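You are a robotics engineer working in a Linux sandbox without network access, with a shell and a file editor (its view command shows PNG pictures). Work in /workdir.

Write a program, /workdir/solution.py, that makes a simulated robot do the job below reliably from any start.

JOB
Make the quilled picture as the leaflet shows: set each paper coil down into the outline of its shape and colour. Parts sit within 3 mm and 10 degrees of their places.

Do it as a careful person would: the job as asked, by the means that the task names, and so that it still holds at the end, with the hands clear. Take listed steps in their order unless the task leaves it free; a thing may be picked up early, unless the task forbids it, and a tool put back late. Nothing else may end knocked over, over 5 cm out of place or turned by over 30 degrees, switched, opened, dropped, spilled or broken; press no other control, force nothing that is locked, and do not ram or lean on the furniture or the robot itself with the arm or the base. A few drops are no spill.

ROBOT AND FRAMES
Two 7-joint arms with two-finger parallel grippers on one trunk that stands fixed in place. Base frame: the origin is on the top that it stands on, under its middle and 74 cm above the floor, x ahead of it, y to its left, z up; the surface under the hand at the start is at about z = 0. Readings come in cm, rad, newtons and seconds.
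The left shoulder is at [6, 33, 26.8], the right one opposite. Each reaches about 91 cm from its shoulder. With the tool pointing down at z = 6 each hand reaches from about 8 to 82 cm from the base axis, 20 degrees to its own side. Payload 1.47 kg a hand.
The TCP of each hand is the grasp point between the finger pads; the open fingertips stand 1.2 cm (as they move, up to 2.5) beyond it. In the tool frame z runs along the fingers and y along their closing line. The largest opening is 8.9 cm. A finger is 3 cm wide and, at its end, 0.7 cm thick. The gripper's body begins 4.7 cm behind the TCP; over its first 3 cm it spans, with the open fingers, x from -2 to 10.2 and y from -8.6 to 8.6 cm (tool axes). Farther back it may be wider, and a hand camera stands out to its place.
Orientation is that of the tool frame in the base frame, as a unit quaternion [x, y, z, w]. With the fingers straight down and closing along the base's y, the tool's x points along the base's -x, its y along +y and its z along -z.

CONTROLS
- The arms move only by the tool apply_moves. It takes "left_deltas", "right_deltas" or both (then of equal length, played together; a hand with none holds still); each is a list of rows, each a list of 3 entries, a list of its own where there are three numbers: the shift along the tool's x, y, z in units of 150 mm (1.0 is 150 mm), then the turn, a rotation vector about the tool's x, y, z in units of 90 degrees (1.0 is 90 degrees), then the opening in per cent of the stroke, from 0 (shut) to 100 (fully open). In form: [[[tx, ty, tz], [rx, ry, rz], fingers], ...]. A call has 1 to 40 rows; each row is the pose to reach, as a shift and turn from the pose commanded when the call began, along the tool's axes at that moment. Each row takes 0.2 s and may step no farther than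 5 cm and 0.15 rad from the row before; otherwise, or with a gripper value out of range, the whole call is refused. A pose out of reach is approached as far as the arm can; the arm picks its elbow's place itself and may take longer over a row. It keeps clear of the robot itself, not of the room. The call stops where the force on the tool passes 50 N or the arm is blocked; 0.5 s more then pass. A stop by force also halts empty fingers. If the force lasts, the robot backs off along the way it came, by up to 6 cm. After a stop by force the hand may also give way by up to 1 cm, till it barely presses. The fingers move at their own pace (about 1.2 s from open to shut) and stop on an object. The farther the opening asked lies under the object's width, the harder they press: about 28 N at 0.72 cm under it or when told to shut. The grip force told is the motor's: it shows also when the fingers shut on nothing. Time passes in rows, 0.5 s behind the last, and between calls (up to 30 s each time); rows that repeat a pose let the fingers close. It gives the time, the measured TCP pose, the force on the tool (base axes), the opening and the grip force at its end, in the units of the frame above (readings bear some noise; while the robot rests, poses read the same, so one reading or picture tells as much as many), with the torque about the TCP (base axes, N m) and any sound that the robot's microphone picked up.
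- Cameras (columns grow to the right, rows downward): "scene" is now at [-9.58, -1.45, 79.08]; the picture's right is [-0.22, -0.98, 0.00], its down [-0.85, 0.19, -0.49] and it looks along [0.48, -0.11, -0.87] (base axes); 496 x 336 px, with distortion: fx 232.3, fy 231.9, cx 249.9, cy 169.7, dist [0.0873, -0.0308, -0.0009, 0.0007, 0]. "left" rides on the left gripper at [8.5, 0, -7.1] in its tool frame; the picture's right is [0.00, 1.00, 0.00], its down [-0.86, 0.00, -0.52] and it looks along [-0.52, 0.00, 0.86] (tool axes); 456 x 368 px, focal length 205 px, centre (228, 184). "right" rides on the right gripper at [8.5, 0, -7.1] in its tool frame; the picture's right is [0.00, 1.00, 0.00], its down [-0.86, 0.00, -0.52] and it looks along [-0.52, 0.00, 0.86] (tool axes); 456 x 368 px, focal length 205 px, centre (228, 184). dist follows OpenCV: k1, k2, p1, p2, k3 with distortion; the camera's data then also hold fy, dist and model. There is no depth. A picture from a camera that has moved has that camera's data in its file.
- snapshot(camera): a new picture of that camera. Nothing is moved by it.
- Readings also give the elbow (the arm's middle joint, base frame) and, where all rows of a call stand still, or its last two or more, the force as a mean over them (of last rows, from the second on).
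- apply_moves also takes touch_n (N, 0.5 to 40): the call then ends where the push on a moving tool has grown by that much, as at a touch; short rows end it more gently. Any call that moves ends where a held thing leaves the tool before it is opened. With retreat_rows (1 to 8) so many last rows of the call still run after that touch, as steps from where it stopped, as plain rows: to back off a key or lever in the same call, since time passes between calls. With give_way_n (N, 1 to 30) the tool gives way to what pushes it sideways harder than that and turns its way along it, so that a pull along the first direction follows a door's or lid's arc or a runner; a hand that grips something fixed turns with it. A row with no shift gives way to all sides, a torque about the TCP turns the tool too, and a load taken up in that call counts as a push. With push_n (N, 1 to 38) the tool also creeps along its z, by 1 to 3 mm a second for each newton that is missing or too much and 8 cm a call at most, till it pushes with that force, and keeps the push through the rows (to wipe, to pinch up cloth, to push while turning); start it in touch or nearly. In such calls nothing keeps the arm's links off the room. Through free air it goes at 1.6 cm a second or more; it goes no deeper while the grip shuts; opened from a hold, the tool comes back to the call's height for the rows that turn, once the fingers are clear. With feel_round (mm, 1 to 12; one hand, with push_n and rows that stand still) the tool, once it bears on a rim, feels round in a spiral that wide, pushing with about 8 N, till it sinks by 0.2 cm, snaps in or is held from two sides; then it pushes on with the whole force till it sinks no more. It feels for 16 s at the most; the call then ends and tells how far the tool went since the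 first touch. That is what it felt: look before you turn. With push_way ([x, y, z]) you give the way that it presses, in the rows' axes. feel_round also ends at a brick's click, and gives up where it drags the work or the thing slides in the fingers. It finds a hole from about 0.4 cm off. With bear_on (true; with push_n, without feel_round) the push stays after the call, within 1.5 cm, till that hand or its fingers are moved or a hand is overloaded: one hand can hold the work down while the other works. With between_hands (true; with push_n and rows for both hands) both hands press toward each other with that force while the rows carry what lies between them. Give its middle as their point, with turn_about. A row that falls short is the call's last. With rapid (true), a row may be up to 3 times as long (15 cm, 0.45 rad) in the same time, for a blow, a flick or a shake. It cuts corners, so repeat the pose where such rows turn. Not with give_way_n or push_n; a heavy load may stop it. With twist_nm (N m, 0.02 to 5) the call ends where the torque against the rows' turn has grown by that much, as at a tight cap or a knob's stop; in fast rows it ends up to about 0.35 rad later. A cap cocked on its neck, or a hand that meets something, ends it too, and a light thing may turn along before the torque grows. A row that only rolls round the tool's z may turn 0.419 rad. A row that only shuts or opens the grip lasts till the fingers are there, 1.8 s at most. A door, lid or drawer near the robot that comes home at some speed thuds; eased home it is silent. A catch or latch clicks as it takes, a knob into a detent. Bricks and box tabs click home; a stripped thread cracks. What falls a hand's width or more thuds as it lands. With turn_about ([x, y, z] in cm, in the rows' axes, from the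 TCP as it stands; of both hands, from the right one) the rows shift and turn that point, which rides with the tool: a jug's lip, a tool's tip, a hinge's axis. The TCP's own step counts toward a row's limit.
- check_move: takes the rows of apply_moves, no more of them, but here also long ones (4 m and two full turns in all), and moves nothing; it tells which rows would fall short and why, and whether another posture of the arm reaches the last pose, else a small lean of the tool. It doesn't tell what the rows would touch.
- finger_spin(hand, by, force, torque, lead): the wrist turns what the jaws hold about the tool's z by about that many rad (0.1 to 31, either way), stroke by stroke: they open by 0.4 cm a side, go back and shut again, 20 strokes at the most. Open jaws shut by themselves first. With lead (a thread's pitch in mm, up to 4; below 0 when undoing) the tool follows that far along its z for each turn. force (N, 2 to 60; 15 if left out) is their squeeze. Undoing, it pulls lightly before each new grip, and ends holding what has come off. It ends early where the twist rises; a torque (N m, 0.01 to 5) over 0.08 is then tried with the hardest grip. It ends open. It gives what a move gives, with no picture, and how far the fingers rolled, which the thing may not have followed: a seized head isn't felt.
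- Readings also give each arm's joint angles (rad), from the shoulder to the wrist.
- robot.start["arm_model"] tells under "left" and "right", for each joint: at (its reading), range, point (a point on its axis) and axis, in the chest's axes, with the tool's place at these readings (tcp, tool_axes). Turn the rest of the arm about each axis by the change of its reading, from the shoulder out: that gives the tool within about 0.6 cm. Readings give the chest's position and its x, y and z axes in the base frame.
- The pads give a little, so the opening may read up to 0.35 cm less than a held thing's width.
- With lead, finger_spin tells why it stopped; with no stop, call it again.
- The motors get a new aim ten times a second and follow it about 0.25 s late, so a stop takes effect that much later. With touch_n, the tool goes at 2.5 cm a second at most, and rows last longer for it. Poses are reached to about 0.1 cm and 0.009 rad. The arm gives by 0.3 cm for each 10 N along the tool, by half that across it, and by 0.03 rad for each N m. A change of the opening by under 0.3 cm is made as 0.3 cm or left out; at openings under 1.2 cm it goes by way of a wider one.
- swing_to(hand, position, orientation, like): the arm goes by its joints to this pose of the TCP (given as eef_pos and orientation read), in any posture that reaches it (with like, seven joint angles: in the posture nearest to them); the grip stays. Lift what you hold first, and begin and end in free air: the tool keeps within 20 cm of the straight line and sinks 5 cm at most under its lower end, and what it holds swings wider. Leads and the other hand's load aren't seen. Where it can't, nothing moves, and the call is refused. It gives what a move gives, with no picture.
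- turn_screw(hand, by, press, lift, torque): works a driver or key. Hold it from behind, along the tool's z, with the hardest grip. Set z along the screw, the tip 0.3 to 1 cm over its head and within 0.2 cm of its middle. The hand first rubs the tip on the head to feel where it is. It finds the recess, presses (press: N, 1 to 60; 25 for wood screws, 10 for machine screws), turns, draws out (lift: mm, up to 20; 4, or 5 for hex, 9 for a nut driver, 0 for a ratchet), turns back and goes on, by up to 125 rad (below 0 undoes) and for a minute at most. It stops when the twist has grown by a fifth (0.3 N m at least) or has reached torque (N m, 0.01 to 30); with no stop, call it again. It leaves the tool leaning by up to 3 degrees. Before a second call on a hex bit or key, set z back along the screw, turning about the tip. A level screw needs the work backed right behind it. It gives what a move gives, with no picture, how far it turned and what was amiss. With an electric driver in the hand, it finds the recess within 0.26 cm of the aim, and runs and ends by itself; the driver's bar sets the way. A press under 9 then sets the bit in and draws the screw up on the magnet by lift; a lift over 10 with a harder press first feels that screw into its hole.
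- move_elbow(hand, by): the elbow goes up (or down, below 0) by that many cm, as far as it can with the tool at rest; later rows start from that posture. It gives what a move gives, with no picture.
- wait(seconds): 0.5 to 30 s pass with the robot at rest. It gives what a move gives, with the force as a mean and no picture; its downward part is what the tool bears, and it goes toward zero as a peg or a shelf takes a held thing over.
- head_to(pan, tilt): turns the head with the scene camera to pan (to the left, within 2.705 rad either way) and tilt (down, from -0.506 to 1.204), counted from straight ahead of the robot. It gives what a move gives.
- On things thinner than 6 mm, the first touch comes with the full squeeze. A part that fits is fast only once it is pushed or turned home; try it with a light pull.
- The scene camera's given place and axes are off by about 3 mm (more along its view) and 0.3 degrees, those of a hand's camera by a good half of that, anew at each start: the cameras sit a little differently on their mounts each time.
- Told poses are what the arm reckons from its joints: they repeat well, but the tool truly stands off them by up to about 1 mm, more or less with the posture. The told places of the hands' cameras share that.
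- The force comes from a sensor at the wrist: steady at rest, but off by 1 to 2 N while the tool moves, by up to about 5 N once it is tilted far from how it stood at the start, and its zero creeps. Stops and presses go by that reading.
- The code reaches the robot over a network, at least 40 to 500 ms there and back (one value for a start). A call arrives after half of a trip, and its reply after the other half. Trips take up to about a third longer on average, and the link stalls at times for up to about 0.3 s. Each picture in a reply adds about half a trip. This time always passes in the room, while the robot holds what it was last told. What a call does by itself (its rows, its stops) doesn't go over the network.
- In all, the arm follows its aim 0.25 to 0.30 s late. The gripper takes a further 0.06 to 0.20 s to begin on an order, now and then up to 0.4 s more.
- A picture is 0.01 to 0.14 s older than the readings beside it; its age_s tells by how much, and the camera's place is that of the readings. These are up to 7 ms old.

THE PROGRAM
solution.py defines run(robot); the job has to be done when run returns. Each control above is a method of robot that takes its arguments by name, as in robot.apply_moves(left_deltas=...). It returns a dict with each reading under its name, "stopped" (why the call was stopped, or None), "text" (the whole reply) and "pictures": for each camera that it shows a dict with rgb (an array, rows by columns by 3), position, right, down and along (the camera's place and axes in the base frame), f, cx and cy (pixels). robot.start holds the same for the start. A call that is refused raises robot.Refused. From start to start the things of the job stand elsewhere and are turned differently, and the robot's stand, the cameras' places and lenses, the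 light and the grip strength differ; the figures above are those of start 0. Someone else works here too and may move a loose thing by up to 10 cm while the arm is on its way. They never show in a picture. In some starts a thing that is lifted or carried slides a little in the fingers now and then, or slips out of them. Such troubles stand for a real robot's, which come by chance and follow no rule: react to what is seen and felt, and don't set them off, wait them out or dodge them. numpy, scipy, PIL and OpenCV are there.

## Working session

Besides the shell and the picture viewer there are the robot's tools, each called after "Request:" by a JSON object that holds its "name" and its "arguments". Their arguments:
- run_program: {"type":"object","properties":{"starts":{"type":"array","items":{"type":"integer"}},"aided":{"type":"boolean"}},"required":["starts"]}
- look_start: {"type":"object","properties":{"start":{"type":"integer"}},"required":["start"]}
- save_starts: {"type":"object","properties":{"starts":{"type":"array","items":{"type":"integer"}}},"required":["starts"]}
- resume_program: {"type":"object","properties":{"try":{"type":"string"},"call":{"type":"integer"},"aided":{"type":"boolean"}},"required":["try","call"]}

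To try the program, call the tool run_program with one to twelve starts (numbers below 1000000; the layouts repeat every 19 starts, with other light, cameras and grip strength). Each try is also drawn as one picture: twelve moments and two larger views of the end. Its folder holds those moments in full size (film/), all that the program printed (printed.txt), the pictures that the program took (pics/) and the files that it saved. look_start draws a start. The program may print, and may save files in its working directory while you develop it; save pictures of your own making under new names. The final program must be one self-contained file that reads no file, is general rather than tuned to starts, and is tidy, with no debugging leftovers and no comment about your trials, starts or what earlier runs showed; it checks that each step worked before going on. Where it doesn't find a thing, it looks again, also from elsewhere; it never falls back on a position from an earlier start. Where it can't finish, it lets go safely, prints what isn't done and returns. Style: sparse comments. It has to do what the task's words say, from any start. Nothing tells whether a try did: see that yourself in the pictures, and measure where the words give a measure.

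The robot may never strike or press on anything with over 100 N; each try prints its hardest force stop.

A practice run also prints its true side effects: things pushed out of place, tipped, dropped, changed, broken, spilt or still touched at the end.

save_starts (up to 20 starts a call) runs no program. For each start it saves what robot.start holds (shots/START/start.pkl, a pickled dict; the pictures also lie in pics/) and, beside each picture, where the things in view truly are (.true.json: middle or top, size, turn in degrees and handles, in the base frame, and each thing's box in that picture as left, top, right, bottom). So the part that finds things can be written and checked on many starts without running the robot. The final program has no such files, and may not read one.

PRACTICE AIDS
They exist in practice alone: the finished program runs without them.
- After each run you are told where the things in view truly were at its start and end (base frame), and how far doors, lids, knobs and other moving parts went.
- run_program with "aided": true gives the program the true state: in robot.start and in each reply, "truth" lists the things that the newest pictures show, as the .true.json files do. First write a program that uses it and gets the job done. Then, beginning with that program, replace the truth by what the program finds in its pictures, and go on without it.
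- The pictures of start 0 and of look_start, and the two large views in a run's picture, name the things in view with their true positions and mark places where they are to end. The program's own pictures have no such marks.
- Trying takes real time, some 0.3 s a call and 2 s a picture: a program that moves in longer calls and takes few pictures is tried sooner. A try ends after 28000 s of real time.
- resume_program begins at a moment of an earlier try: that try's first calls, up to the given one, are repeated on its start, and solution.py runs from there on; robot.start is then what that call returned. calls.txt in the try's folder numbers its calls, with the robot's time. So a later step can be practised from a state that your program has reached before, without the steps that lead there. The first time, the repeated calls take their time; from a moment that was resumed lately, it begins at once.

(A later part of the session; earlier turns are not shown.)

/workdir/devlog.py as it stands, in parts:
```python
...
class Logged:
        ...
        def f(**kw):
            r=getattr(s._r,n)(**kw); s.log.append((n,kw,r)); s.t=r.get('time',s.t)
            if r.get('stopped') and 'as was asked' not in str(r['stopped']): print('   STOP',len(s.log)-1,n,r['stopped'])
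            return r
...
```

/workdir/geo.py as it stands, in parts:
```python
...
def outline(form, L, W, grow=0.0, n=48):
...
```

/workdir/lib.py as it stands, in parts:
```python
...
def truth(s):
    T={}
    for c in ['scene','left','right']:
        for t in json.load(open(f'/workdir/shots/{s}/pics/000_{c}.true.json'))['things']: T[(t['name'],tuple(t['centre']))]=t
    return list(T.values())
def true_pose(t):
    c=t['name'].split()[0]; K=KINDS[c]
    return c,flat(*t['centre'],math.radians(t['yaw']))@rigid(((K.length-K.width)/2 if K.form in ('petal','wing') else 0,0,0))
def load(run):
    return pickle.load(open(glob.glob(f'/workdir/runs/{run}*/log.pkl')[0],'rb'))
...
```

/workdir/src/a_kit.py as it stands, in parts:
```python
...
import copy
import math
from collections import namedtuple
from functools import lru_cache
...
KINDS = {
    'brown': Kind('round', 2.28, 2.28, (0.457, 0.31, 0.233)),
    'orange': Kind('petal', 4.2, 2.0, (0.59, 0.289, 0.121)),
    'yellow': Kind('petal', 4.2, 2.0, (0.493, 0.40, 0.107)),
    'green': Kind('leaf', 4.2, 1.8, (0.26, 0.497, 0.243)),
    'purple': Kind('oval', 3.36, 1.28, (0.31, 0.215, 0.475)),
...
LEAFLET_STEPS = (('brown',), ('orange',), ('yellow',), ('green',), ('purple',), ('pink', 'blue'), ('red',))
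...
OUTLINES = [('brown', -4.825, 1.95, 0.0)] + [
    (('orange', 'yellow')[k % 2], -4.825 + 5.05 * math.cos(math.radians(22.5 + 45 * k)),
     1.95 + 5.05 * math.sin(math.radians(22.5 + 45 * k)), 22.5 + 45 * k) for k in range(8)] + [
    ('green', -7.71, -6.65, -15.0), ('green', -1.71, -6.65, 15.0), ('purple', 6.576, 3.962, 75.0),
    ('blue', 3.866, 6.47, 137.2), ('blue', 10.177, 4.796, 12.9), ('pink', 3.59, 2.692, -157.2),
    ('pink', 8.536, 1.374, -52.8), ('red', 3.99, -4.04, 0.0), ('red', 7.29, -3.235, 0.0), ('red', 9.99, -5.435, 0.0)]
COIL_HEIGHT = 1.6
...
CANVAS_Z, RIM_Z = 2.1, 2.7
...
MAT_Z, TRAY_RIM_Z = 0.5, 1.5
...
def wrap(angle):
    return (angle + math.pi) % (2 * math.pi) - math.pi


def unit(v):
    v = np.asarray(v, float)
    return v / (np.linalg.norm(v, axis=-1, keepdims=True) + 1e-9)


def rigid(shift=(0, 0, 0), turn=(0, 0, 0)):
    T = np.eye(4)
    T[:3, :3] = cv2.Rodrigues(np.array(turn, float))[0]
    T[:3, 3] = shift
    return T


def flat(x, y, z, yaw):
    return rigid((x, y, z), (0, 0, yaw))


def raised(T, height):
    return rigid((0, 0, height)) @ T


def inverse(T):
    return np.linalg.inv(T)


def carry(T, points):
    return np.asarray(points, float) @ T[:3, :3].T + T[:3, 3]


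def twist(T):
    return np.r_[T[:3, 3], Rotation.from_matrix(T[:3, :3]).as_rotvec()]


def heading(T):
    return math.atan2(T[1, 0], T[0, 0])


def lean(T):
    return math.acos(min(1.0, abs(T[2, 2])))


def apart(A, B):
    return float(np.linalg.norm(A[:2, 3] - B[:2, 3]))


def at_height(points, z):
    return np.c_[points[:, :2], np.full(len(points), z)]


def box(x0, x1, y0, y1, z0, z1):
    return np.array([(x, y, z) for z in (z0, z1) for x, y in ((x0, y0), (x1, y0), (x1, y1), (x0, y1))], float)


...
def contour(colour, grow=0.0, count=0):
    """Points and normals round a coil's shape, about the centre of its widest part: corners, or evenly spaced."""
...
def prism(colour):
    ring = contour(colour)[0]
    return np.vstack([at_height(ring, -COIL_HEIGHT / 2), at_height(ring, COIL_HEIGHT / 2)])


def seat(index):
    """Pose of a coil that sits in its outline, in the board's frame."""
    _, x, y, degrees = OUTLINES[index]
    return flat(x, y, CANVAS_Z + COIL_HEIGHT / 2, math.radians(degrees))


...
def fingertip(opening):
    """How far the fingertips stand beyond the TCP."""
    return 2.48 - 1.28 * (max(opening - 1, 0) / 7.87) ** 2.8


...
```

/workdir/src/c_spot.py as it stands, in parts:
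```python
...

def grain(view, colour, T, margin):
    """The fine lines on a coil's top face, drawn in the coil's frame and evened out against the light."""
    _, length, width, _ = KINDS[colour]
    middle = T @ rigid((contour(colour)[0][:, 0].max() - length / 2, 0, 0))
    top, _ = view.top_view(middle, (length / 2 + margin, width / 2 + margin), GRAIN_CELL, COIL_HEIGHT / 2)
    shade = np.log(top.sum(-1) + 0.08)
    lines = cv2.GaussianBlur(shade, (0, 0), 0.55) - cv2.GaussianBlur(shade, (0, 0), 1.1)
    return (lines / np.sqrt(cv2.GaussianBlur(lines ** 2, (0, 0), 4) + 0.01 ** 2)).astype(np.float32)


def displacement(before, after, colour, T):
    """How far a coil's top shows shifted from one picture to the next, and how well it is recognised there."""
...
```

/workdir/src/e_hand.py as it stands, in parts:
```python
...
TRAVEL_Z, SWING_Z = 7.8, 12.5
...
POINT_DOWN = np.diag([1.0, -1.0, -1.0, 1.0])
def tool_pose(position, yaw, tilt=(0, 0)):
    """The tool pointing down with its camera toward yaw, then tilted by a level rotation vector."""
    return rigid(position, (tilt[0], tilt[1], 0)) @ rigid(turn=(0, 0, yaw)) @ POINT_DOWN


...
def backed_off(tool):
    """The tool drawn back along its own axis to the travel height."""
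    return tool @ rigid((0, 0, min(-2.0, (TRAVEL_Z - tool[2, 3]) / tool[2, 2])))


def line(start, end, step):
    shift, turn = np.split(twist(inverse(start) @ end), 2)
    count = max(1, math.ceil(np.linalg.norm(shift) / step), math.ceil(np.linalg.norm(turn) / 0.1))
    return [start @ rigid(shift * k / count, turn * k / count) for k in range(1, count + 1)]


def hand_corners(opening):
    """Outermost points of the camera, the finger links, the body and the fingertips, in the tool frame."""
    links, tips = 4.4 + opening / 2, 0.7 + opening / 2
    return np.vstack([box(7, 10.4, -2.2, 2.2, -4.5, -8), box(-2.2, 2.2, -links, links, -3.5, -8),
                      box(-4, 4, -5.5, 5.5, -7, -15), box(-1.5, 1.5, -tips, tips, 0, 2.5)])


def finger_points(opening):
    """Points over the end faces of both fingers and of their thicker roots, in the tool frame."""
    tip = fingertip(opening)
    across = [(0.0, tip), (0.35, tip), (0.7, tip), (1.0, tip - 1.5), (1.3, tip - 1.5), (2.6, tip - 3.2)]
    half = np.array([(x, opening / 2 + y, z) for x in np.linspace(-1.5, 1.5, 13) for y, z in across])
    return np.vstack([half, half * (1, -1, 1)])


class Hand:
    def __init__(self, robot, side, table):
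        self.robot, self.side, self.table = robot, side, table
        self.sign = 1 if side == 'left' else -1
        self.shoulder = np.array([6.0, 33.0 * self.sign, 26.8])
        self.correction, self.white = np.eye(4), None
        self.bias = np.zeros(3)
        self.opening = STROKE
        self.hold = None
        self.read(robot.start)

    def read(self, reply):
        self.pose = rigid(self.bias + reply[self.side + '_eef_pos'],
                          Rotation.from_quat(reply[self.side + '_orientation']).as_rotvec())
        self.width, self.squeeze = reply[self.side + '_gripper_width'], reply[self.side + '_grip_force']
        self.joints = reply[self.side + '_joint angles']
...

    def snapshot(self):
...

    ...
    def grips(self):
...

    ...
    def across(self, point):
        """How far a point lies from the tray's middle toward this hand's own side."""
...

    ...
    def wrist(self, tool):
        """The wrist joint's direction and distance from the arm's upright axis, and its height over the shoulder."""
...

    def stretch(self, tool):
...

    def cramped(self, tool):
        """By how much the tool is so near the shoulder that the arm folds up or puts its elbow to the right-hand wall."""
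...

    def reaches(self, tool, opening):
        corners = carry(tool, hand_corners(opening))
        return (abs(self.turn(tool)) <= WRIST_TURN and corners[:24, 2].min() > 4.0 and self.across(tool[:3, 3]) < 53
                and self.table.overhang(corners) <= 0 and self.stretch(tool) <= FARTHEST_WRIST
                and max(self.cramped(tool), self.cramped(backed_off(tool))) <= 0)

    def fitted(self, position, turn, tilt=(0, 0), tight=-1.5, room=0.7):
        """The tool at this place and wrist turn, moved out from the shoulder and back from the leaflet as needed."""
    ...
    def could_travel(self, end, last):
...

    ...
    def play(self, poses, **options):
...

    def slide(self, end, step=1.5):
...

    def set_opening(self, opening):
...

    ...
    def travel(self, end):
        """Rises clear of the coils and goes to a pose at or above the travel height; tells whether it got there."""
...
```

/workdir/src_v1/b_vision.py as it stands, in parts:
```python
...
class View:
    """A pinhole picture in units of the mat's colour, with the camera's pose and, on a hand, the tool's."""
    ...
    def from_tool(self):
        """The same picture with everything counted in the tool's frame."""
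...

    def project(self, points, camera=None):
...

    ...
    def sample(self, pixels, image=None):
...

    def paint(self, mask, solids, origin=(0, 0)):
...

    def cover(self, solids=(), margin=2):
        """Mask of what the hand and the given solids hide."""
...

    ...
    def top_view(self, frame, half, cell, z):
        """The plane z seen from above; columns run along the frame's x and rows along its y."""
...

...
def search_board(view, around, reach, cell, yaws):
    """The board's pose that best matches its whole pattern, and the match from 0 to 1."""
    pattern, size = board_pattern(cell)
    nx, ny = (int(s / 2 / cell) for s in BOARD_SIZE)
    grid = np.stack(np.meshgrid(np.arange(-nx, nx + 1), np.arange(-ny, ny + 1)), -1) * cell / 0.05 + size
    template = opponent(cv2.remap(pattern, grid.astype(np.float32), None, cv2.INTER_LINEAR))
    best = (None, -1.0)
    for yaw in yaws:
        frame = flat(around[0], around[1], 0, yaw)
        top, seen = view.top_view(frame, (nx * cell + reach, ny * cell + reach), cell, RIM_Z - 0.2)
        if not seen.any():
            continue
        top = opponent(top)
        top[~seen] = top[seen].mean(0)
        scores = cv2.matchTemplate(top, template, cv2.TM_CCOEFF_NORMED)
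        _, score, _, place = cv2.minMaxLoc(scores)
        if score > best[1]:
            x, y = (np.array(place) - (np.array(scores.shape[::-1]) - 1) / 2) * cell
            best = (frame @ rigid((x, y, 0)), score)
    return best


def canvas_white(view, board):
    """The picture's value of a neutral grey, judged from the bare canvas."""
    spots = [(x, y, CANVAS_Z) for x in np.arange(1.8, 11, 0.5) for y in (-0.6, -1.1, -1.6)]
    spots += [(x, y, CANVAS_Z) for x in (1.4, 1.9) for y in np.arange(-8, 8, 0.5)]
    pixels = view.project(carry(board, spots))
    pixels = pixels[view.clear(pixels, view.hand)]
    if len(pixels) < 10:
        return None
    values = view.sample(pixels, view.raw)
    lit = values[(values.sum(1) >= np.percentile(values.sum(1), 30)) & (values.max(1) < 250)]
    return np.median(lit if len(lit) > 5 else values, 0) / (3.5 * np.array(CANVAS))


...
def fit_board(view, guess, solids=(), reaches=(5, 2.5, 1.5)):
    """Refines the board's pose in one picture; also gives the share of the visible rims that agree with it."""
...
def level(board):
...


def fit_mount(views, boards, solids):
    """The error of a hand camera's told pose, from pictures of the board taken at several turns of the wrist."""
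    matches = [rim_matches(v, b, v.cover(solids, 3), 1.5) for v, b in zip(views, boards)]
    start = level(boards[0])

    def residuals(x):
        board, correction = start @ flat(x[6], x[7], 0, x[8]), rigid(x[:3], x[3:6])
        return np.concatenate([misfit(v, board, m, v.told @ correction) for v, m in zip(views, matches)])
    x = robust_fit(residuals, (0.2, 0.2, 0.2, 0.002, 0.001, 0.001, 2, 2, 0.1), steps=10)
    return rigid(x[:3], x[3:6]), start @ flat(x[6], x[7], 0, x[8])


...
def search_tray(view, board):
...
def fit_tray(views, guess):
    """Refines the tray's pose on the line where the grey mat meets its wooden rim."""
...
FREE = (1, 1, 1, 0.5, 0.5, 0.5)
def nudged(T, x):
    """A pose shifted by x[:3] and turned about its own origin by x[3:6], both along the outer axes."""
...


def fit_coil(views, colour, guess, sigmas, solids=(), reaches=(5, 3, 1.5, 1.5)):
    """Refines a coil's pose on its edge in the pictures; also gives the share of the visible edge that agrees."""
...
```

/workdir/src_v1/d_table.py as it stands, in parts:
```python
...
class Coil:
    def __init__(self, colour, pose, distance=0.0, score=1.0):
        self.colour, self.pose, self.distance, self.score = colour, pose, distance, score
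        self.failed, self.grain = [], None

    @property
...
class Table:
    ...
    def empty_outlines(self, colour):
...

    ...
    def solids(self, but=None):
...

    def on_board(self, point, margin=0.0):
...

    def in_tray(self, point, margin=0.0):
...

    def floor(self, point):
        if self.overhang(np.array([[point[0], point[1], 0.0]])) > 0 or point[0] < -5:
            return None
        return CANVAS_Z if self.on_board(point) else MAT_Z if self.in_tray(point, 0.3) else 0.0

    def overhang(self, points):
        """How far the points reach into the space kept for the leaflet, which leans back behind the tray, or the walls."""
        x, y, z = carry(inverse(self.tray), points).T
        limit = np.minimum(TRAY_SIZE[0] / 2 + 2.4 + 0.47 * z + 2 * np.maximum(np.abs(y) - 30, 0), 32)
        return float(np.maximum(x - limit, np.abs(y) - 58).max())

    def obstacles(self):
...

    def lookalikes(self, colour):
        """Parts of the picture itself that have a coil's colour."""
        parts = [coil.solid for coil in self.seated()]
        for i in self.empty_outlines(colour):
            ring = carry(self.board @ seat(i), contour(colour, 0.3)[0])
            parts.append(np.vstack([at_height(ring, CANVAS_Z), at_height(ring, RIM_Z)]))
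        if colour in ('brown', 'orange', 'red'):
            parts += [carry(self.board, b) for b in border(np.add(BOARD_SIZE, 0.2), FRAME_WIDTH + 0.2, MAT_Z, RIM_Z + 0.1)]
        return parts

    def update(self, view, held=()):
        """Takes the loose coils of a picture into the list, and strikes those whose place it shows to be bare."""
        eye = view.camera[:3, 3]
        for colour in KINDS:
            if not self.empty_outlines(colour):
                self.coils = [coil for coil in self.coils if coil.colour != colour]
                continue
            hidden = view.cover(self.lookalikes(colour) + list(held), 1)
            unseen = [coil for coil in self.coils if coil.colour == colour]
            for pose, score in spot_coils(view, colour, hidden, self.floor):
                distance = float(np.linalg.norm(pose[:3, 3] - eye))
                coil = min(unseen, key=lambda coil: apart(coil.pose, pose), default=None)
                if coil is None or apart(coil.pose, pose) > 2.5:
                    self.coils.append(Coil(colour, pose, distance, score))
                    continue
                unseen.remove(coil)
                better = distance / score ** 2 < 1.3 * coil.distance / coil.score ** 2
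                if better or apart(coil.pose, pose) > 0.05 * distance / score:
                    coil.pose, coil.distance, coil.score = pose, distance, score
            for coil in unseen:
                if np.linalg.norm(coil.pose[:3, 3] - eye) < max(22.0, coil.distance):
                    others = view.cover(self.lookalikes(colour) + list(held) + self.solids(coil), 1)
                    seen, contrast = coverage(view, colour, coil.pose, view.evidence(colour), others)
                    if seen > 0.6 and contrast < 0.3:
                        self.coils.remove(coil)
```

```bash
cd /workdir && python3 - <<'E'
s=open('src/c_spot.py').read()
s=s.replace('''def grain(view, colour, T, margin):''','''def overlap(views, maps, solid):
    """The evidence summed over a solid's image in all the views."""
    total = 0.0
    for view, evidence in zip(views, maps):
        pixels = view.project(solid)
        (u0, v0), (u1, v1) = np.clip([pixels.min(0), pixels.max(0) + 2], 0, evidence.shape[::-1]).astype(int)
        if u1 > u0 and v1 > v0:
            patch = evidence[v0:v1, u0:u1]
            total += float((view.paint(np.zeros_like(patch), [solid], (u0, v0)) * patch).sum())
    return total


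def locate_coil(views, maps, colour, around, floor):
    """The pose, tilted in any way, whose image best covers the evidence in several views; and how well, up to 1."""
    maps = [np.pad(evidence[1:-1, 1:-1], 1) for evidence in maps]
    steps = np.arange(-12, 12.1, 0.3)
    places = np.stack(np.meshgrid(around[0] + steps, around[1] + steps, np.arange(0.8, 5.5, 0.4)), -1)
    votes = sum(view.sample(view.project(places), cv2.blur(evidence, (13, 13))) for view, evidence in zip(views, maps))
    centre = places[np.unravel_index(votes.argmax(), votes.shape)]
    ground = floor(centre)
    if ground is None or votes.max() < 0.2 * len(views):
        return None, 0.0
    middle = prism(colour).mean(0) * 0.5
    scale = sum(np.linalg.norm(centre - view.camera[:3, 3]) ** -2 * view.f ** 2 for view in views)

    def merit(T):
        solid = carry(T, prism(colour) - middle)
        return overlap(views, maps, solid) / scale - max(0.0, ground - solid[:, 2].min())

    def climb(T, count, reach):
        best = merit(T)
        for size in np.geomspace(reach, reach / 4, count):
            trial = nudged(T, size * random.normal(size=6) * (random.random(6) < 0.6))
            best, T = max((best, T), (merit(trial), trial), key=lambda option: option[0])
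        return T
    random = np.random.default_rng(0)
    poses = [flat(*centre, spin) @ rigid(turn=(tilt, 0, 0)) @ flat(0, 0, 0, yaw - spin)
             for tilt in np.radians([0, 30, 60, 90]) for spin in np.radians(np.arange(0, 360 if tilt else 1, 30))
             for yaw in np.radians(np.arange(0, 1 if KINDS[colour].form == 'round' else 360, 30))]
    for keep, count, reach in ((24, 40, 0.3), (6, 150, 0.2), (2, 200, 0.08)):
        poses = [climb(T, count, reach) for T in sorted(poses, key=merit)[-keep:]]
    T = max(poses, key=merit) @ rigid(-middle)
    if T[2, 2] < 0:
        T = T @ rigid(turn=(np.pi, 0, 0))
    solid = carry(T, prism(colour))
    return T, overlap(views, maps, solid) / max(1.0, overlap(views, [np.ones_like(m) for m in maps], solid))


def grain(view, colour, T, margin):''')
open('src/c_spot.py','w').write(s)

s=open('src/d_table.py').read()
s=s.replace('''        self.failed, self.grain = [], None
''','''        self.examined, self.failed = False, []
''')
s=s.replace('''        if self.overhang(np.array([[point[0], point[1], 0.0]])) > 0 or point[0] < -5:
            return None
''','''        if self.overhang(np.array([[point[0], point[1], 0.0]])) > 0 or point[0] < -5 or not self.in_tray(point, 30):
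            return None
''')
s=s.replace('''the space kept for the leaflet, which leans back behind the tray, or the walls."""''','''the space kept for the leaflet, which leans back behind the tray, or the wall."""''')
s=s.replace('''        return float(np.maximum(x - limit, np.abs(y) - 58).max())''','''        return float((x - limit).max())''')
s=s.replace('''        parts = [coil.solid for coil in self.seated()]
        for i in self.empty_outlines(colour):
            ring = carry(self.board @ seat(i), contour(colour, 0.3)[0])
            parts.append(np.vstack([at_height(ring, CANVAS_Z), at_height(ring, RIM_Z)]))
        if colour''','''        parts = [coil.solid for coil in self.seated() if coil.colour == colour]
        parts += [self.hollow(i, 0.3) for i in self.empty_outlines(colour)]
        if colour''')
s=s.replace('''    def lookalikes(self, colour):''','''    def hollow(self, index, grow):
        ring = carry(self.board @ seat(index), contour(OUTLINES[index][0], grow)[0])
        return np.vstack([at_height(ring, CANVAS_Z), at_height(ring, RIM_Z)])

    def lookalikes(self, colour):''')
s=s.replace('''            hidden = view.cover(self.lookalikes(colour) + list(held), 1)
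            unseen = [coil for coil in self.coils if coil.colour == colour]
''','''            known = [coil.solid for coil in self.seated() + [coil for coil in self.coils if coil.examined]]
            hidden = view.cover(self.lookalikes(colour) + known + list(held), 1)
            unseen = [coil for coil in self.coils if coil.colour == colour and not coil.examined]
''')
s=s.rstrip('\n')+'''

    def doubtful(self, coil):
        """Whether a close look has shown the coil other than standing plainly beside the board."""
        odd = coil.score < 0.68 or lean(coil.pose) > 0.1 or self.on_board(coil.pose[:3, 3])
        return odd and not coil.examined and coil.distance < 25

    def locate(self, views, colour, around):
        """Lists a coil that lies near a point, however it has come to rest; gives it, or None."""
        earlier = [coil for coil in self.coils
                   if coil.colour == colour and self.doubtful(coil) and apart(coil.pose, rigid(around)) < 12]
        self.coils = [coil for coil in self.coils if coil not in earlier]
        alike = self.lookalikes(colour) + [coil.solid for coil in self.coils if coil.colour == colour]
        maps = []
        for view in views:
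            evidence = view.evidence(colour).astype(np.float32)
            evidence = np.where(view.cover(self.solids(), 0) > 0, np.maximum(evidence, 0), evidence)
            maps.append(np.where(view.cover(alike, 1) > 0, 0, evidence))
        pose, score = locate_coil(views, maps, colour, around, self.floor)
        if score < 0.25:
            return None
        pose, agree = fit_coil(views, colour, pose, FREE, alike, reaches=(2, 1.5, 1.5))
        coil = Coil(colour, pose, 0.0, agree)
        coil.examined, coil.failed = True, sum((old.failed for old in earlier), [])
        self.coils.append(coil)
        return coil

    def missing(self, views):
        """Filled outlines over which the views show no coil standing."""
        empty = set()
        for index in self.filled:
            colour, rest = OUTLINES[index][0], self.board @ seat(index)
            others = [coil.solid for coil in self.seated() + self.coils if apart(coil.pose, rest) > 0.1]
            shown = np.concatenate([view.evidence(colour)[
                view.paint(np.zeros_like(view.hand), [carry(rest, prism(colour))])
                > view.cover(others + [self.hollow(index, 0.1)], 1)] for view in views])
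            if len(shown) > 40 and (shown > 0.2).mean() < 0.35:
                empty.add(index)
        return empty
'''
open('src/d_table.py','w').write(s)
E
cat > src/f_plan.py <<'E'
# ---------------------------------------------------------------- choosing a grip

Grasp = namedtuple('Grasp', 'cost coil hand tool width opening hold')
Target = namedtuple('Target', 'cost outline rest')
RELEASE = 0.45
LEAST_GAP = 0.18
DETOUR_COST = 25.0
CROSSING = 14.0


def clearance(obstacles, tool, opening, but=None):
    points = carry(tool, finger_points(opening))
    return min(block.gap(points) for block in obstacles if but is None or block.owner is not but)


def tightness(gap):
    return 25 * max(0.0, 0.7 - gap) ** 2


def nearby(obstacles, point):
    return [block for block in obstacles if block.gap(np.array([[point[0], point[1], -9.0]])) < 7]


def travel_cost(hand, start, end):
    return max(apart(start, end) / 22, abs(hand.turn(start) - hand.turn(end)) / 0.8)


def leaning(direction, degrees):
    return math.radians(degrees) * np.array([-math.sin(direction), math.cos(direction)])


def needed_lean(hand, point):
    """The least outward lean of the tool, in degrees, that keeps the wrist far enough from the arm's own base."""
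    bearing = hand.bearing(point)
    for degrees in [0] + list(range(4, 40, 2)):
        tool = tool_pose(point, bearing, leaning(bearing, degrees)) @ rigid((0, 0, -2.4))
        if max(hand.cramped(tool), hand.cramped(backed_off(tool))) < (-0.8 if degrees else 0.0):
            break
    return degrees


def settled(hold):
    """A coil's pose in the tool frame once the flat pads have squared it up."""
    axis = hold[:3, 2]
    return nudged(hold, np.r_[0, 0, 0, np.cross(axis, unit(axis * (1, 0, 1)))])


def approaches(coil, hand):
    """Attitudes of the tool, at the coil's place, with their costs; a lying coil is taken with a face to the camera."""
    point = coil.pose[:3, 3]
    bearing, least = hand.bearing(point), needed_lean(hand, point)
    if lean(coil.pose) > 0.8:
        for yaw in math.atan2(coil.pose[1, 2], coil.pose[0, 2]) + np.array([0, np.pi]):
            for pitch in (14, 0):
                yield tool_pose(point, yaw, leaning(bearing, least) + leaning(yaw, pitch)), 3 * (pitch == 0)
        return
    for extra in (0, 6, 12) if least else (0,):
        for degrees in range(0, 360, 15):
            askew = KINDS[coil.colour].form != 'round' and degrees % 180 != 0
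            yaw = heading(coil.pose) + math.radians(degrees)
            yield tool_pose(point, yaw, leaning(bearing, least + extra)), 2 * askew + extra / 2


def grasps(coil, hand):
    """Ways for the hand to take a coil by its upper part, with the jaws on opposite sides."""
    lying = lean(coil.pose) > 0.8
    girth = carry(coil.pose, at_height(contour(coil.colour)[0], 0 if lying else COIL_HEIGHT / 2))
    shifts = {0.7: 0, 0: 3, -0.7: 6} if lying else {0: 0, 0.5: 0.6, -0.5: 0.6, 0.95: 2.5, -0.95: 2.5}
    depths = {0.45: 0, 0.15: 5, -0.1: 10} if lying else {0.8: 0, 0.42: 5}
    for axes, cost in approaches(coil, hand):
        ring = carry(inverse(axes), girth)
        one, other = ring[ring[:, 1].argmin()], ring[ring[:, 1].argmax()]
        width = other[1] - one[1]
        if abs(other[0] - one[0]) > 0.2 * width:
            continue
        roll = abs(axes[:3, 1] @ coil.pose[:3, 2])
        cost += 40 * roll + 8 * (width > KINDS[coil.colour].width + 0.4) + 4 * max(0.0, abs(hand.turn(axes)) - 2.2)
        for shift, depth, spare in itertools.product(shifts, depths, (1.1, 0.6)):
            centre = (one + other) / 2 + (shift, 0, 0)
            centre[2] = max(one[2], other[2]) + depth - fingertip(width)
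            tool = axes @ rigid(centre)
            repeats = sum(apart(tool, old) < 1 and abs(wrap(heading(tool) - heading(old))) < 0.4 for old in coil.failed)
            yield Grasp(cost + shifts[shift] + depths[depth] + 2.5 * (spare < 1) + 12 * repeats, coil, hand, tool, width,
                        width + spare + 2 * abs(depth) * roll, settled(inverse(tool) @ coil.pose))


def twins(colour):
    """Turns about its own axis after which a coil looks the same."""
    step = {'round': 20, 'leaf': 180, 'oval': 180}.get(KINDS[colour].form, 360)
    return [flat(0, 0, 0, math.radians(degrees)) for degrees in range(0, 360, step)]


def setting_poses(hold, opening):
    """Tool poses that put the held coil on the mat over the origin: upright first, then less and less so."""
    axis = hold.pose[:3, 2] * np.sign(hold.pose[:3, 2] @ (0.5, 0, -1))
    needed = math.acos(min(1.0, -axis[2]))
    for angle in [min(needed, 0.92)] + [angle for angle in (0.8, 0.65, 0.45, 0.25, 0.0) if angle < needed]:
        attitude = POINT_DOWN @ rigid(turn=angle * unit(np.cross(axis, (0, 0, -1))))
        bottom = carry(attitude, hold.solid)[:, 2].min()
        lowest = min(bottom, carry(attitude, finger_points(opening))[:, 2].min() - 0.1)
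        if bottom - lowest < 0.8 or angle == 0:
            yield rigid(np.r_[-carry(attitude, hold.pose[:3, 3])[:2], MAT_Z - lowest]) @ attitude


class Planner:
    """Weighs grips and outlines against each other for the table as it lies now; costs are roughly seconds."""

    def __init__(self, table):
        self.table = table
        self.obstacles = table.obstacles()
        self.round_outline = {}

    def target(self, hand, colour, hold, width, start):
        """The best empty outline for a coil held like this, or None."""
        options = []
        for index in self.table.empty_outlines(colour):
            rest = self.table.board @ seat(index)
            for twin in twins(colour):
                tool = rest @ twin @ inverse(hold)
                cost = travel_cost(hand, start, tool) + 4 * max(0.0, abs(hand.turn(tool)) - 2.2)
                options.append((cost + 0.5 * max(0.0, hand.stretch(tool) - 56), index, twin, tool))
        best = None
        for cost, index, twin, tool in sorted(options, key=lambda option: option[0]):
            if best and cost >= best.cost:
                break
            if not hand.reaches(tool, width + RELEASE):
                continue
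            if index not in self.round_outline:
                self.round_outline[index] = nearby(self.obstacles, tool[:3, 3])
            blocks = self.round_outline[index]
            gap = min(clearance(blocks, tool, width), clearance(blocks, tool, width + RELEASE))
            beside = [block for block in blocks if block.owner]
            cost += tightness(clearance(beside, tool, width + RELEASE)) if beside else 0
            if gap > LEAST_GAP and (not best or cost < best.cost):
                best = Target(cost, index, seat(index) @ twin)
        return best

    def grasp(self, coils, hands, barred=()):
        """The best grip on any of the coils, and whether it also serves to set the coil into an outline."""
        options = []
        for coil in coils:
            blocks = nearby(self.obstacles, coil.pose[:3, 3])
            for hand in hands:
                if hand.across(coil.pose[:3, 3]) > -CROSSING:
                    options += [(g.cost + 3 * hand.parked + 0.6 * travel_cost(hand, hand.pose, g.tool), g, blocks)
                                for g in grasps(coil, hand)]
        best = (np.inf, None, False)
        for cost, g, blocks in sorted(options, key=lambda option: option[0]):
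            if cost + 1 >= best[0]:
                break
            if any(apart(g.tool, T) < 2 and np.abs(g.tool - T)[:3, :3].max() < 0.08 for T in barred):
                continue
            gap = min(clearance(blocks, g.tool, opening, g.coil) for opening in (g.width, g.opening))
            if gap > LEAST_GAP and g.hand.reaches(g.tool, g.opening):
                plain = lean(g.tool) < 0.02 and not g.coil.examined
                target = plain and self.target(g.hand, g.coil.colour, g.hold, g.width, g.tool)
                cost += tightness(gap) + (target.cost if target else DETOUR_COST)
                best = min(best, (cost, g, bool(target)), key=lambda option: option[0])
        return best[1:]

    def free_places(self, hand):
        blocks = [block for block in self.obstacles if block.top > MAT_Z + 0.1]
        options = []
        for x, y in itertools.product(np.arange(-11, 11.1, 1.5), np.arange(-36, 36.1, 1.5)):
            point = carry(self.table.tray, (x, y, 0))
            room = min(block.gap(point[None] - (0, 0, 9)) for block in blocks)
            if room > 3.3 and hand.sign * y > -CROSSING:
                cost = apart(rigid(point), hand.pose) / 20 + 1.5 * max(0.0, 5 - room) + max(0.0, abs(y) - 22) / 8
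                options.append((cost, point))
        return [point for _, point in sorted(options, key=lambda option: option[0])]

    def spot(self, hand, hands):
        """A tool pose that stands the held coil on a free part of the mat, handy for the next grip; or None."""
        hold, places = hand.hold, self.free_places(hand)
        for setting in setting_poses(hold, hand.width + 1):
            options = []
            for point in places:
                tools = [flat(*point, math.radians(degrees)) @ setting for degrees in range(0, 360, 30)]
                for tool in sorted(tools, key=lambda tool: abs(hand.turn(tool) - 0.6 * hand.turn(hand.pose))):
                    inward = tool[:3, 2] @ hand.wrist(tool)[0]
                    if inward < 0.35 - 0.9 * (lean(tool) > 0.6) and hand.reaches(tool, hand.width + 1):
                        options.append(tool)
                        handy = self.grasp([Coil(hold.colour, standing(tool @ hold.pose))], hands)[1]
                        if handy and hand.cramped(backed_off(tool)) < -1.5:
                            return tool
                if len(options) > 100:
                    break
            if options:
                return options[0]
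        return None


def standing(T):
    return flat(T[0, 3], T[1, 3], MAT_Z + COIL_HEIGHT / 2, heading(T))
E
cat > src/g_job.py <<'E'
# ---------------------------------------------------------------- the job

# Places to look from: x and y in the tray's frame, height, and the direction in which the camera stands out (degrees).
VIEWPOINTS = ((0, 22, 15, 90), (9, 10, 14, 180), (-8, 24, 16, 0), (-13, 8, 16, 0), (0, 0, 13, 90), (-6, 40, 18, 0),
              (4, 38, 16, -90), (10, 26, 16, 180))
PARKING = (3, 38, 15, 90)
HEAD_POSES = ((0.0, 1.05), (0.45, 1.0), (-0.45, 1.0), (0.0, 0.75))
IN_HAND = (0.15, 0.05, 0.02, 1e-4, 1e-4, 0.08)
TILTED = (0.15, 0.1, 0.2, 0.03, 0.1, 0.15)
NUDGES = ((0, 0), (-0.07, 0), (0, 0.07), (0, -0.07), (0.07, 0))


class Stuck(Exception):
    pass


class Hold:
    """A coil between the fingers: its pose in the tool frame, whether that is exact, and its latest picture."""

    def __init__(self, colour, pose, exact, view):
        self.colour, self.pose, self.exact, self.view = colour, pose, exact, view
        self.solid = carry(pose, prism(colour))

    def slid(self, view, least_match):
        before, self.view = self.view, view.from_tool()
        shift, match = displacement(before, self.view, self.colour, self.pose)
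        return np.abs(shift).max() > 0.07 or match < least_match


class Job:
    def __init__(self, robot):
        self.robot = robot
        self.table = Table(None, None)
        self.hands = [Hand(robot, side, self.table) for side in ('left', 'right')]
        self.misses = Counter()

    def over_tray(self, hand, x, y, z, yaw):
        """A tool pose given in the tray's frame, mirrored for the right hand."""
        position = carry(self.table.tray, (x, hand.sign * y, z))
        return hand.fitted(position, np.clip(wrap(hand.sign * math.radians(yaw) - hand.bearing(position)), -2.4, 2.4))

    def park(self, hand):
        for _ in range(3):
            if hand.parked:
                return
            hand.parked = hand.travel(self.over_tray(hand, *PARKING))
        if not hand.parked:
            raise Stuck(f'the {hand.side} hand does not get out of the way')

    def make_room(self, hand):
        """Only one hand at a time works over the tray."""
        self.park(self.hands[hand is self.hands[0]])
        hand.parked = False

    def hand_for(self, point):
        return max(self.hands, key=lambda hand: hand.across(point) + 2 * CROSSING * (not hand.parked))

    # ------------------------------------------------------------ finding things

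    def find_board(self):
        picture = self.robot.start['pictures']['scene']
        for pan, tilt in HEAD_POSES + ((None, None),):
            view = View(picture, np.median(picture['rgb']))
            board, _ = search_board(view, (33, 0), 28, 0.35, np.radians(np.arange(0, 360, 5)))
            board, match = search_board(view, board[:2, 3], 1.5, 0.2, fan(board, 4, 1))
            white = canvas_white(view, board)
            if match > 0.4 and white is not None:
                self.table.board, self.table.tray = board, search_tray(View(picture, white), board)
                return
            if pan is not None:
                self.robot.head_to(pan=pan, tilt=tilt)
                picture = self.robot.snapshot(camera='scene')['pictures']['scene']
        raise Stuck('the board is not in sight')

    def calibrate(self, hand):
        """Learns the hand camera's colours and true place from pictures of the board all round."""
        shots = []
        turns = np.radians([-135, -45, 45, 135]) * (-1 if hand.turn(hand.pose) > 0 else 1)
        for turn in np.r_[turns, turns[::-1] * 0.8, turns * 0.6]:
            hand.travel(hand.fitted(self.table.board[:3, 3] + (0, 0, 9.5), turn))
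            picture = hand.snapshot()
            view = View(picture, np.median(picture['rgb']), opening=hand.width)
            board = track_board(view, self.table.board)
            white = canvas_white(view, board)
            if white is None:
                continue
            view = View(picture, white, opening=hand.width)
            board, agree = fit_board(view, board)
            if agree > 0.4:
                self.table.board = level(board)
                shots = [shot for shot in shots if apart(shot[3], board) < 1.2] + [(picture, white, view, board)]
            if len(shots) == 4:
                pictures, whites, views, boards = zip(*shots)
                hand.white = np.median(whites, 0)
                hand.correction, self.table.board = fit_mount(views, boards)
                return [View(picture, hand.white, hand.correction, hand.width) for picture in pictures]
        raise Stuck(f'the {hand.side} camera does not make out the board')

    def prepare(self):
        self.find_board()
        views = []
        for hand in self.hands:
            hand.opening = 3.0
        for hand in self.hands:
            self.make_room(hand)
            views += self.calibrate(hand)
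            hand.travel(self.over_tray(hand, *VIEWPOINTS[0]))
            views.append(hand.look())
            self.park(hand)
            views.append(hand.look())
        self.table.tray = fit_tray(views, self.table.tray)
        for view in views:
            self.table.update(view)

    def see_board(self, hand, view):
        """The board's exact pose in a picture taken over it, or None; follows the board if it has been moved."""
        table = self.table
        held = [carry(view.tool, hand.hold.solid)] if hand.hold else []
        board, agree = fit_board(view, table.board, table.solids() + held)
        if agree < 0.4 and table.on_board(view.tool[:3, 3]):
            before, table.board = table.board, track_board(view, table.board)
            board, agree = fit_board(view, table.board, table.solids() + held)
            table.board = before
        if agree < 0.4:
            return None
        table.board = level(board)
        return board

    def look(self, hand):
        view = hand.look()
        self.see_board(hand, view)
        self.table.update(view, [carry(view.tool, hand.hold.solid)] if hand.hold else [])
        return view

    def look_round(self, hand, point, height):
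        """Three pictures of a place from different sides."""
        self.make_room(hand)
        hand.opening, views = 7.0, []
        for turn in np.array([-1.7, 0, 1.7]) * (-1 if hand.turn(hand.pose) > 0 else 1):
            hand.travel(hand.fitted(np.r_[point[:2], height], turn))
            views.append(self.look(hand))
        return views

    def examine(self, colour, point):
        """Finds out how a coil lies that is not standing plainly on the mat, somewhere near a point."""
        for _ in range(3):
            coil = self.table.locate(self.look_round(self.hand_for(point), point, 9.5), colour, point)
            if coil is None or apart(coil.pose, rigid(point)) < 4:
                return
            coil.examined, coil.score, point = False, 0.0, coil.pose[:3, 3]

    def wanted(self, colours):
        """Loose coils to take next: any that lie on the board come before those of these colours."""
        coils = [coil for coil in self.table.coils if len(coil.failed) < 6]
        return ([coil for coil in coils if self.table.on_board(coil.pose[:3, 3]) and coil.distance < 25]
                or [coil for coil in coils if coil.colour in colours])

    def search(self, colours):
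        for hand in sorted(self.hands, key=lambda hand: hand.parked):
            self.make_room(hand)
            hand.opening = 6.0
            for viewpoint in VIEWPOINTS:
                hand.travel(self.over_tray(hand, *viewpoint))
                self.look(hand)
                if self.wanted(colours):
                    return
        for colour, x in itertools.product(colours, (-6, 6)):
            if not self.wanted(colours):
                self.examine(colour, carry(self.table.board, (x, 0, 0)))

    # ------------------------------------------------------------ picking

    def choose(self, coils, barred):
        """The best grip that the arm can reach without meeting the robot itself."""
        planner = Planner(self.table)
        for _ in range(40):
            grasp = planner.grasp(coils, self.hands, barred)[0]
            if grasp is None:
                break
            self.make_room(grasp.hand)
            nearest = min(apart(grasp.tool, rigid(hand.shoulder)) for hand in self.hands)
            if (lean(grasp.tool) < 0.02 and nearest > 25) or grasp.hand.could_travel(backed_off(grasp.tool), grasp.tool):
                return grasp
            barred.append(grasp.tool)
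        return None

    def pick(self, colours):
        """Takes up a loose coil; gives the hand that holds it, or None."""
        table, barred, seen = self.table, [], None
        for _ in range(16):
            if not self.wanted(colours):
                self.search(colours)
            coils = self.wanted(colours)
            if not coils:
                return None
            doubtful = [coil for coil in coils if table.doubtful(coil)]
            if doubtful:
                self.examine(doubtful[0].colour, doubtful[0].pose[:3, 3])
                continue
            grasp = self.choose(coils, barred)
            if grasp is None:
                coil = coils[0]
                coil.failed += [coil.pose] * 2
                coil.examined, coil.distance, coil.score = False, 0.0, 0.0
                continue
            hand, coil, above = grasp.hand, grasp.coil, backed_off(grasp.tool)
            offset = twist(inverse(hand.pose) @ above)
            hand.opening = grasp.opening
            if seen == (hand, coil) and np.linalg.norm(offset[:3]) < 1.3 and np.linalg.norm(offset[3:]) < 0.3:
                if self.grip(grasp):
                    return hand
                coil.failed.append(grasp.tool)
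                coil.examined = False
            if not hand.travel(above):
                barred.append(grasp.tool)
            before = coil.pose
            self.look(hand)
            seen = (hand, coil) if coil.examined or coil.pose is not before else None
            if not seen:
                coil.distance, coil.score = 0.0, 0.0
        return None

    def grip(self, grasp):
        hand, coil = grasp.hand, grasp.coil
        above, near = backed_off(grasp.tool), grasp.tool @ rigid((0, 0, -1.4))
        hand.play(line(hand.pose, above, 0.7) + line(above, near, 1.5) + line(near, grasp.tool, 0.5), touch_n=6)
        if np.linalg.norm(hand.pose[:3, 3] - grasp.tool[:3, 3]) < 0.35:
            hand.set_opening(grasp.width - 0.4)
            if coil.examined and not hand.grips():
                hand.set_opening(grasp.width - 0.9)
            if hand.grips():
                view = hand.look().from_tool()
                guess = settled(inverse(hand.pose) @ coil.pose)
                guess[1, 3] = grasp.hold[1, 3]
                plain = lean(hand.pose) < 0.03 and not coil.examined
                pose, agree = fit_coil([view], coil.colour, guess, IN_HAND if plain else TILTED, reaches=(3, 1.5, 1.5))
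                hand.hold = Hold(coil.colour, pose, plain and agree > 0.45 and abs(hand.width - grasp.width) < 0.2, view)
                self.table.coils.remove(coil)
                return True
            hand.set_opening(grasp.opening)
        hand.slide(backed_off(hand.pose))
        return False

    # ------------------------------------------------------------ putting down

    def still_holds(self, hand):
        """If the coil has left the fingers, looks for it where it fell."""
        if hand.grips():
            return True
        colour, hand.hold = hand.hold.colour, None
        self.examine(colour, hand.pose[:3, 3])
        return False

    def let_go(self, hand, spare):
        hand.set_opening(hand.width + spare)
        hand.hold = None
        near = hand.pose @ rigid((0, 0, -1.0))
        hand.play(line(hand.pose, near, 0.5) + line(near, backed_off(hand.pose), 1.5))

    def place(self, hand):
        """Sets the held coil into an outline; where that can't be done from this grip, stands it on the mat."""
        table, hold = self.table, hand.hold
        for _ in range(7):
            target = hold.exact and Planner(table).target(hand, hold.colour, hold.pose, hand.width, hand.pose)
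            if not target:
                break
            hand.travel(raised(table.board @ target.rest @ inverse(hold.pose), 2.4))
            if not self.still_holds(hand):
                return
            view = hand.look()
            if hold.slid(view, 0.25):
                break
            board = self.see_board(hand, view)
            if board is None or apart(board @ target.rest, view.tool @ hold.pose) > 1.0:
                continue
            rest = level(board) @ target.rest
            rest[:3, 3] = (board @ target.rest)[:3, 3]
            nudge = carry(board @ seat(target.outline), NUDGES[self.misses[target.outline] % len(NUDGES)] + (0,))
            down = self.insert(hand, rigid(nudge - rest[:3, 3]) @ rest @ inverse(hold.pose))
            if down and self.seated(hand, target):
                self.let_go(hand, RELEASE)
                table.filled.add(target.outline)
                return
            self.misses[target.outline] += 1
            hand.slide(raised(hand.pose, 1.2), 0.6)
            if down:
                break
        self.set_down(hand)

    def insert(self, hand, goal):
        """Lowers the coil into the outline; tells whether it went all the way down."""
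        high, low, rim = raised(goal, hand.pose[2, 3] - goal[2, 3]), raised(goal, 1.0), raised(goal, 0.8)
        hand.play(line(hand.pose, high, 0.5) + line(high, low, 0.5), touch_n=5)
        if not hand.stopped:
            hand.play([low, rim] + line(rim, raised(goal, -0.15), 0.12), touch_n=4)
        return hand.pose[2, 3] - goal[2, 3] < 0.22 and hand.grips()

    def seated(self, hand, target):
        """Whether the coil has come down inside its outline without tipping or sliding in the fingers."""
        view = hand.look()
        self.see_board(hand, view)
        inside = apart(self.table.board @ target.rest, view.tool @ hand.hold.pose) < 0.3
        return not hand.hold.slid(view, 0.5) and inside

    def set_down(self, hand):
        table, hold = self.table, hand.hold
        for _ in range(3):
            if not self.still_holds(hand):
                return
            goal = Planner(table).spot(hand, self.hands)
            if goal is None:
                raise Stuck('the mat has no free place')
            rest = standing(goal @ hold.pose)
            arrived = hand.travel(raised(goal, max(4.0, TRAVEL_Z - goal[2, 3])))
            if not self.still_holds(hand):
                return
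            self.look(hand)
            if arrived and all(apart(coil.pose, rest) > 4.0 for coil in table.coils):
                break
        near = raised(goal, 1.6)
        hand.play(line(hand.pose, near, 1.2) + line(near, raised(goal, -0.5), 0.17), touch_n=4)
        self.let_go(hand, 1.0)
        table.coils.append(Coil(hold.colour, rest, 30.0))

    # ------------------------------------------------------------ the whole picture

    def do_step(self, step):
        for _ in range(6 + 4 * sum(len(self.table.empty_outlines(colour)) for colour in step)):
            colours = [colour for colour in step if self.table.empty_outlines(colour)]
            hand = colours and self.pick(colours)
            if not hand:
                return
            if hand.hold.colour in colours:
                self.place(hand)
            else:
                self.set_down(hand)

    def inspect(self):
        """Looks the picture over; outlines that have lost their coil count as empty again."""
        centre = self.table.board[:3, 3]
        self.table.filled -= self.table.missing(self.look_round(self.hand_for(centre), centre, 12.0))

    def make_picture(self):
        self.prepare()
        for _ in range(3):
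            for step in LEAFLET_STEPS:
                self.do_step(step)
            self.inspect()
            if len(self.table.filled) == len(OUTLINES):
                return
            for coil in self.table.coils:
                coil.failed = coil.failed[-2:]

    def clear_hands(self):
        for hand in sorted(self.hands, key=lambda hand: hand.hold is None):
            if hand.hold:
                try:
                    self.set_down(hand)
                except (Stuck, self.robot.Refused):
                    hand.play(line(hand.pose, raised(hand.pose, 3.0 - hand.pose[2, 3]), 0.4), touch_n=4)
                    self.let_go(hand, 1.0)
            if self.table.tray is not None:
                with contextlib.suppress(Stuck, self.robot.Refused):
                    self.park(hand)


def run(robot):
    job = Job(robot)
    try:
        job.make_picture()
    except (Stuck, robot.Refused) as reason:
        print('Stopped early:', reason)
    finally:
        job.clear_hands()
    empty = [OUTLINES[i][0] for i in range(len(OUTLINES)) if i not in job.table.filled]
    print('Not done, these outlines are still empty: ' + ', '.join(empty) if empty else 'All coils sit in their outlines.')
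E
python3 - <<'E'
s=open('/workdir/src/a_kit.py').read()
s=s.replace("import math\nfrom collections import namedtuple","import itertools\nimport math\nfrom collections import Counter, namedtuple")
open('/workdir/src/a_kit.py','w').write(s)
s=open('/workdir/src/e_hand.py').read()
s=s.replace("        self.hold = None\n        self.read(robot.start)","        self.hold, self.parked = None, False\n        self.read(robot.start)")
s=s.replace("box(-4, 4, -5.5, 5.5, -7, -15), box(-1.5","box(-4, 4, -5.5, 5.5, -7, -15), box(-7, 7, -7, 7, -20, -32), box(-1.5").replace("the body and the fingertips","the body, the wrist and the fingertips")
s=s.replace('''                      box(-4, 4, -5.5, 5.5, -7, -15), box(-7, 7, -7, 7, -20, -32), box(-1.5, 1.5, -tips, tips, 0, 2.5)])''','''                      box(-4, 4, -5.5, 5.5, -7, -15), box(-6, 6, -6, 6, -20, -32), box(-1.5, 1.5, -tips, tips, 0, 2.5)])''')
s=s.replace("corners[:24, 2]","corners[:-8, 2]")
open('/workdir/src/e_hand.py','w').write(s)
s=open('/workdir/src/b_vision.py').read()
s=s.replace('''def canvas_white(view, board):''','''def fan(board, degrees, step):
    return heading(board) + np.radians(np.arange(-degrees, degrees + 0.1, step))


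def track_board(view, board):
    """The board's pose in a close picture, sought near its last known one and, failing that, farther afield."""
    found, match = search_board(view, board[:2, 3], 2.5, 0.15, fan(board, 3, 1))
    if match < 0.6:
        rough, _ = search_board(view, board[:2, 3], 13, 0.3, fan(board, 45, 3))
        found, _ = max((found, match), search_board(view, rough[:2, 3], 1.0, 0.15, fan(rough, 3, 1)), key=lambda f: f[1])
    return found


def canvas_white(view, board):''')
s=s.replace("def fit_mount(views, boards, solids):","def fit_mount(views, boards):").replace("v.cover(solids, 3), 1.5)","v.cover((), 3), 1.5)")
s=s.replace('''    best = (None, -1.0)
    for yaw in yaws:
        frame = flat(around[0], around[1], 0, yaw)
        top, seen = view.top_view(frame, (nx * cell + reach''','''    best = (flat(around[0], around[1], 0, 0), -1.0)
    for yaw in yaws:
        frame = flat(around[0], around[1], 0, yaw)
        top, seen = view.top_view(frame, (nx * cell + reach''')
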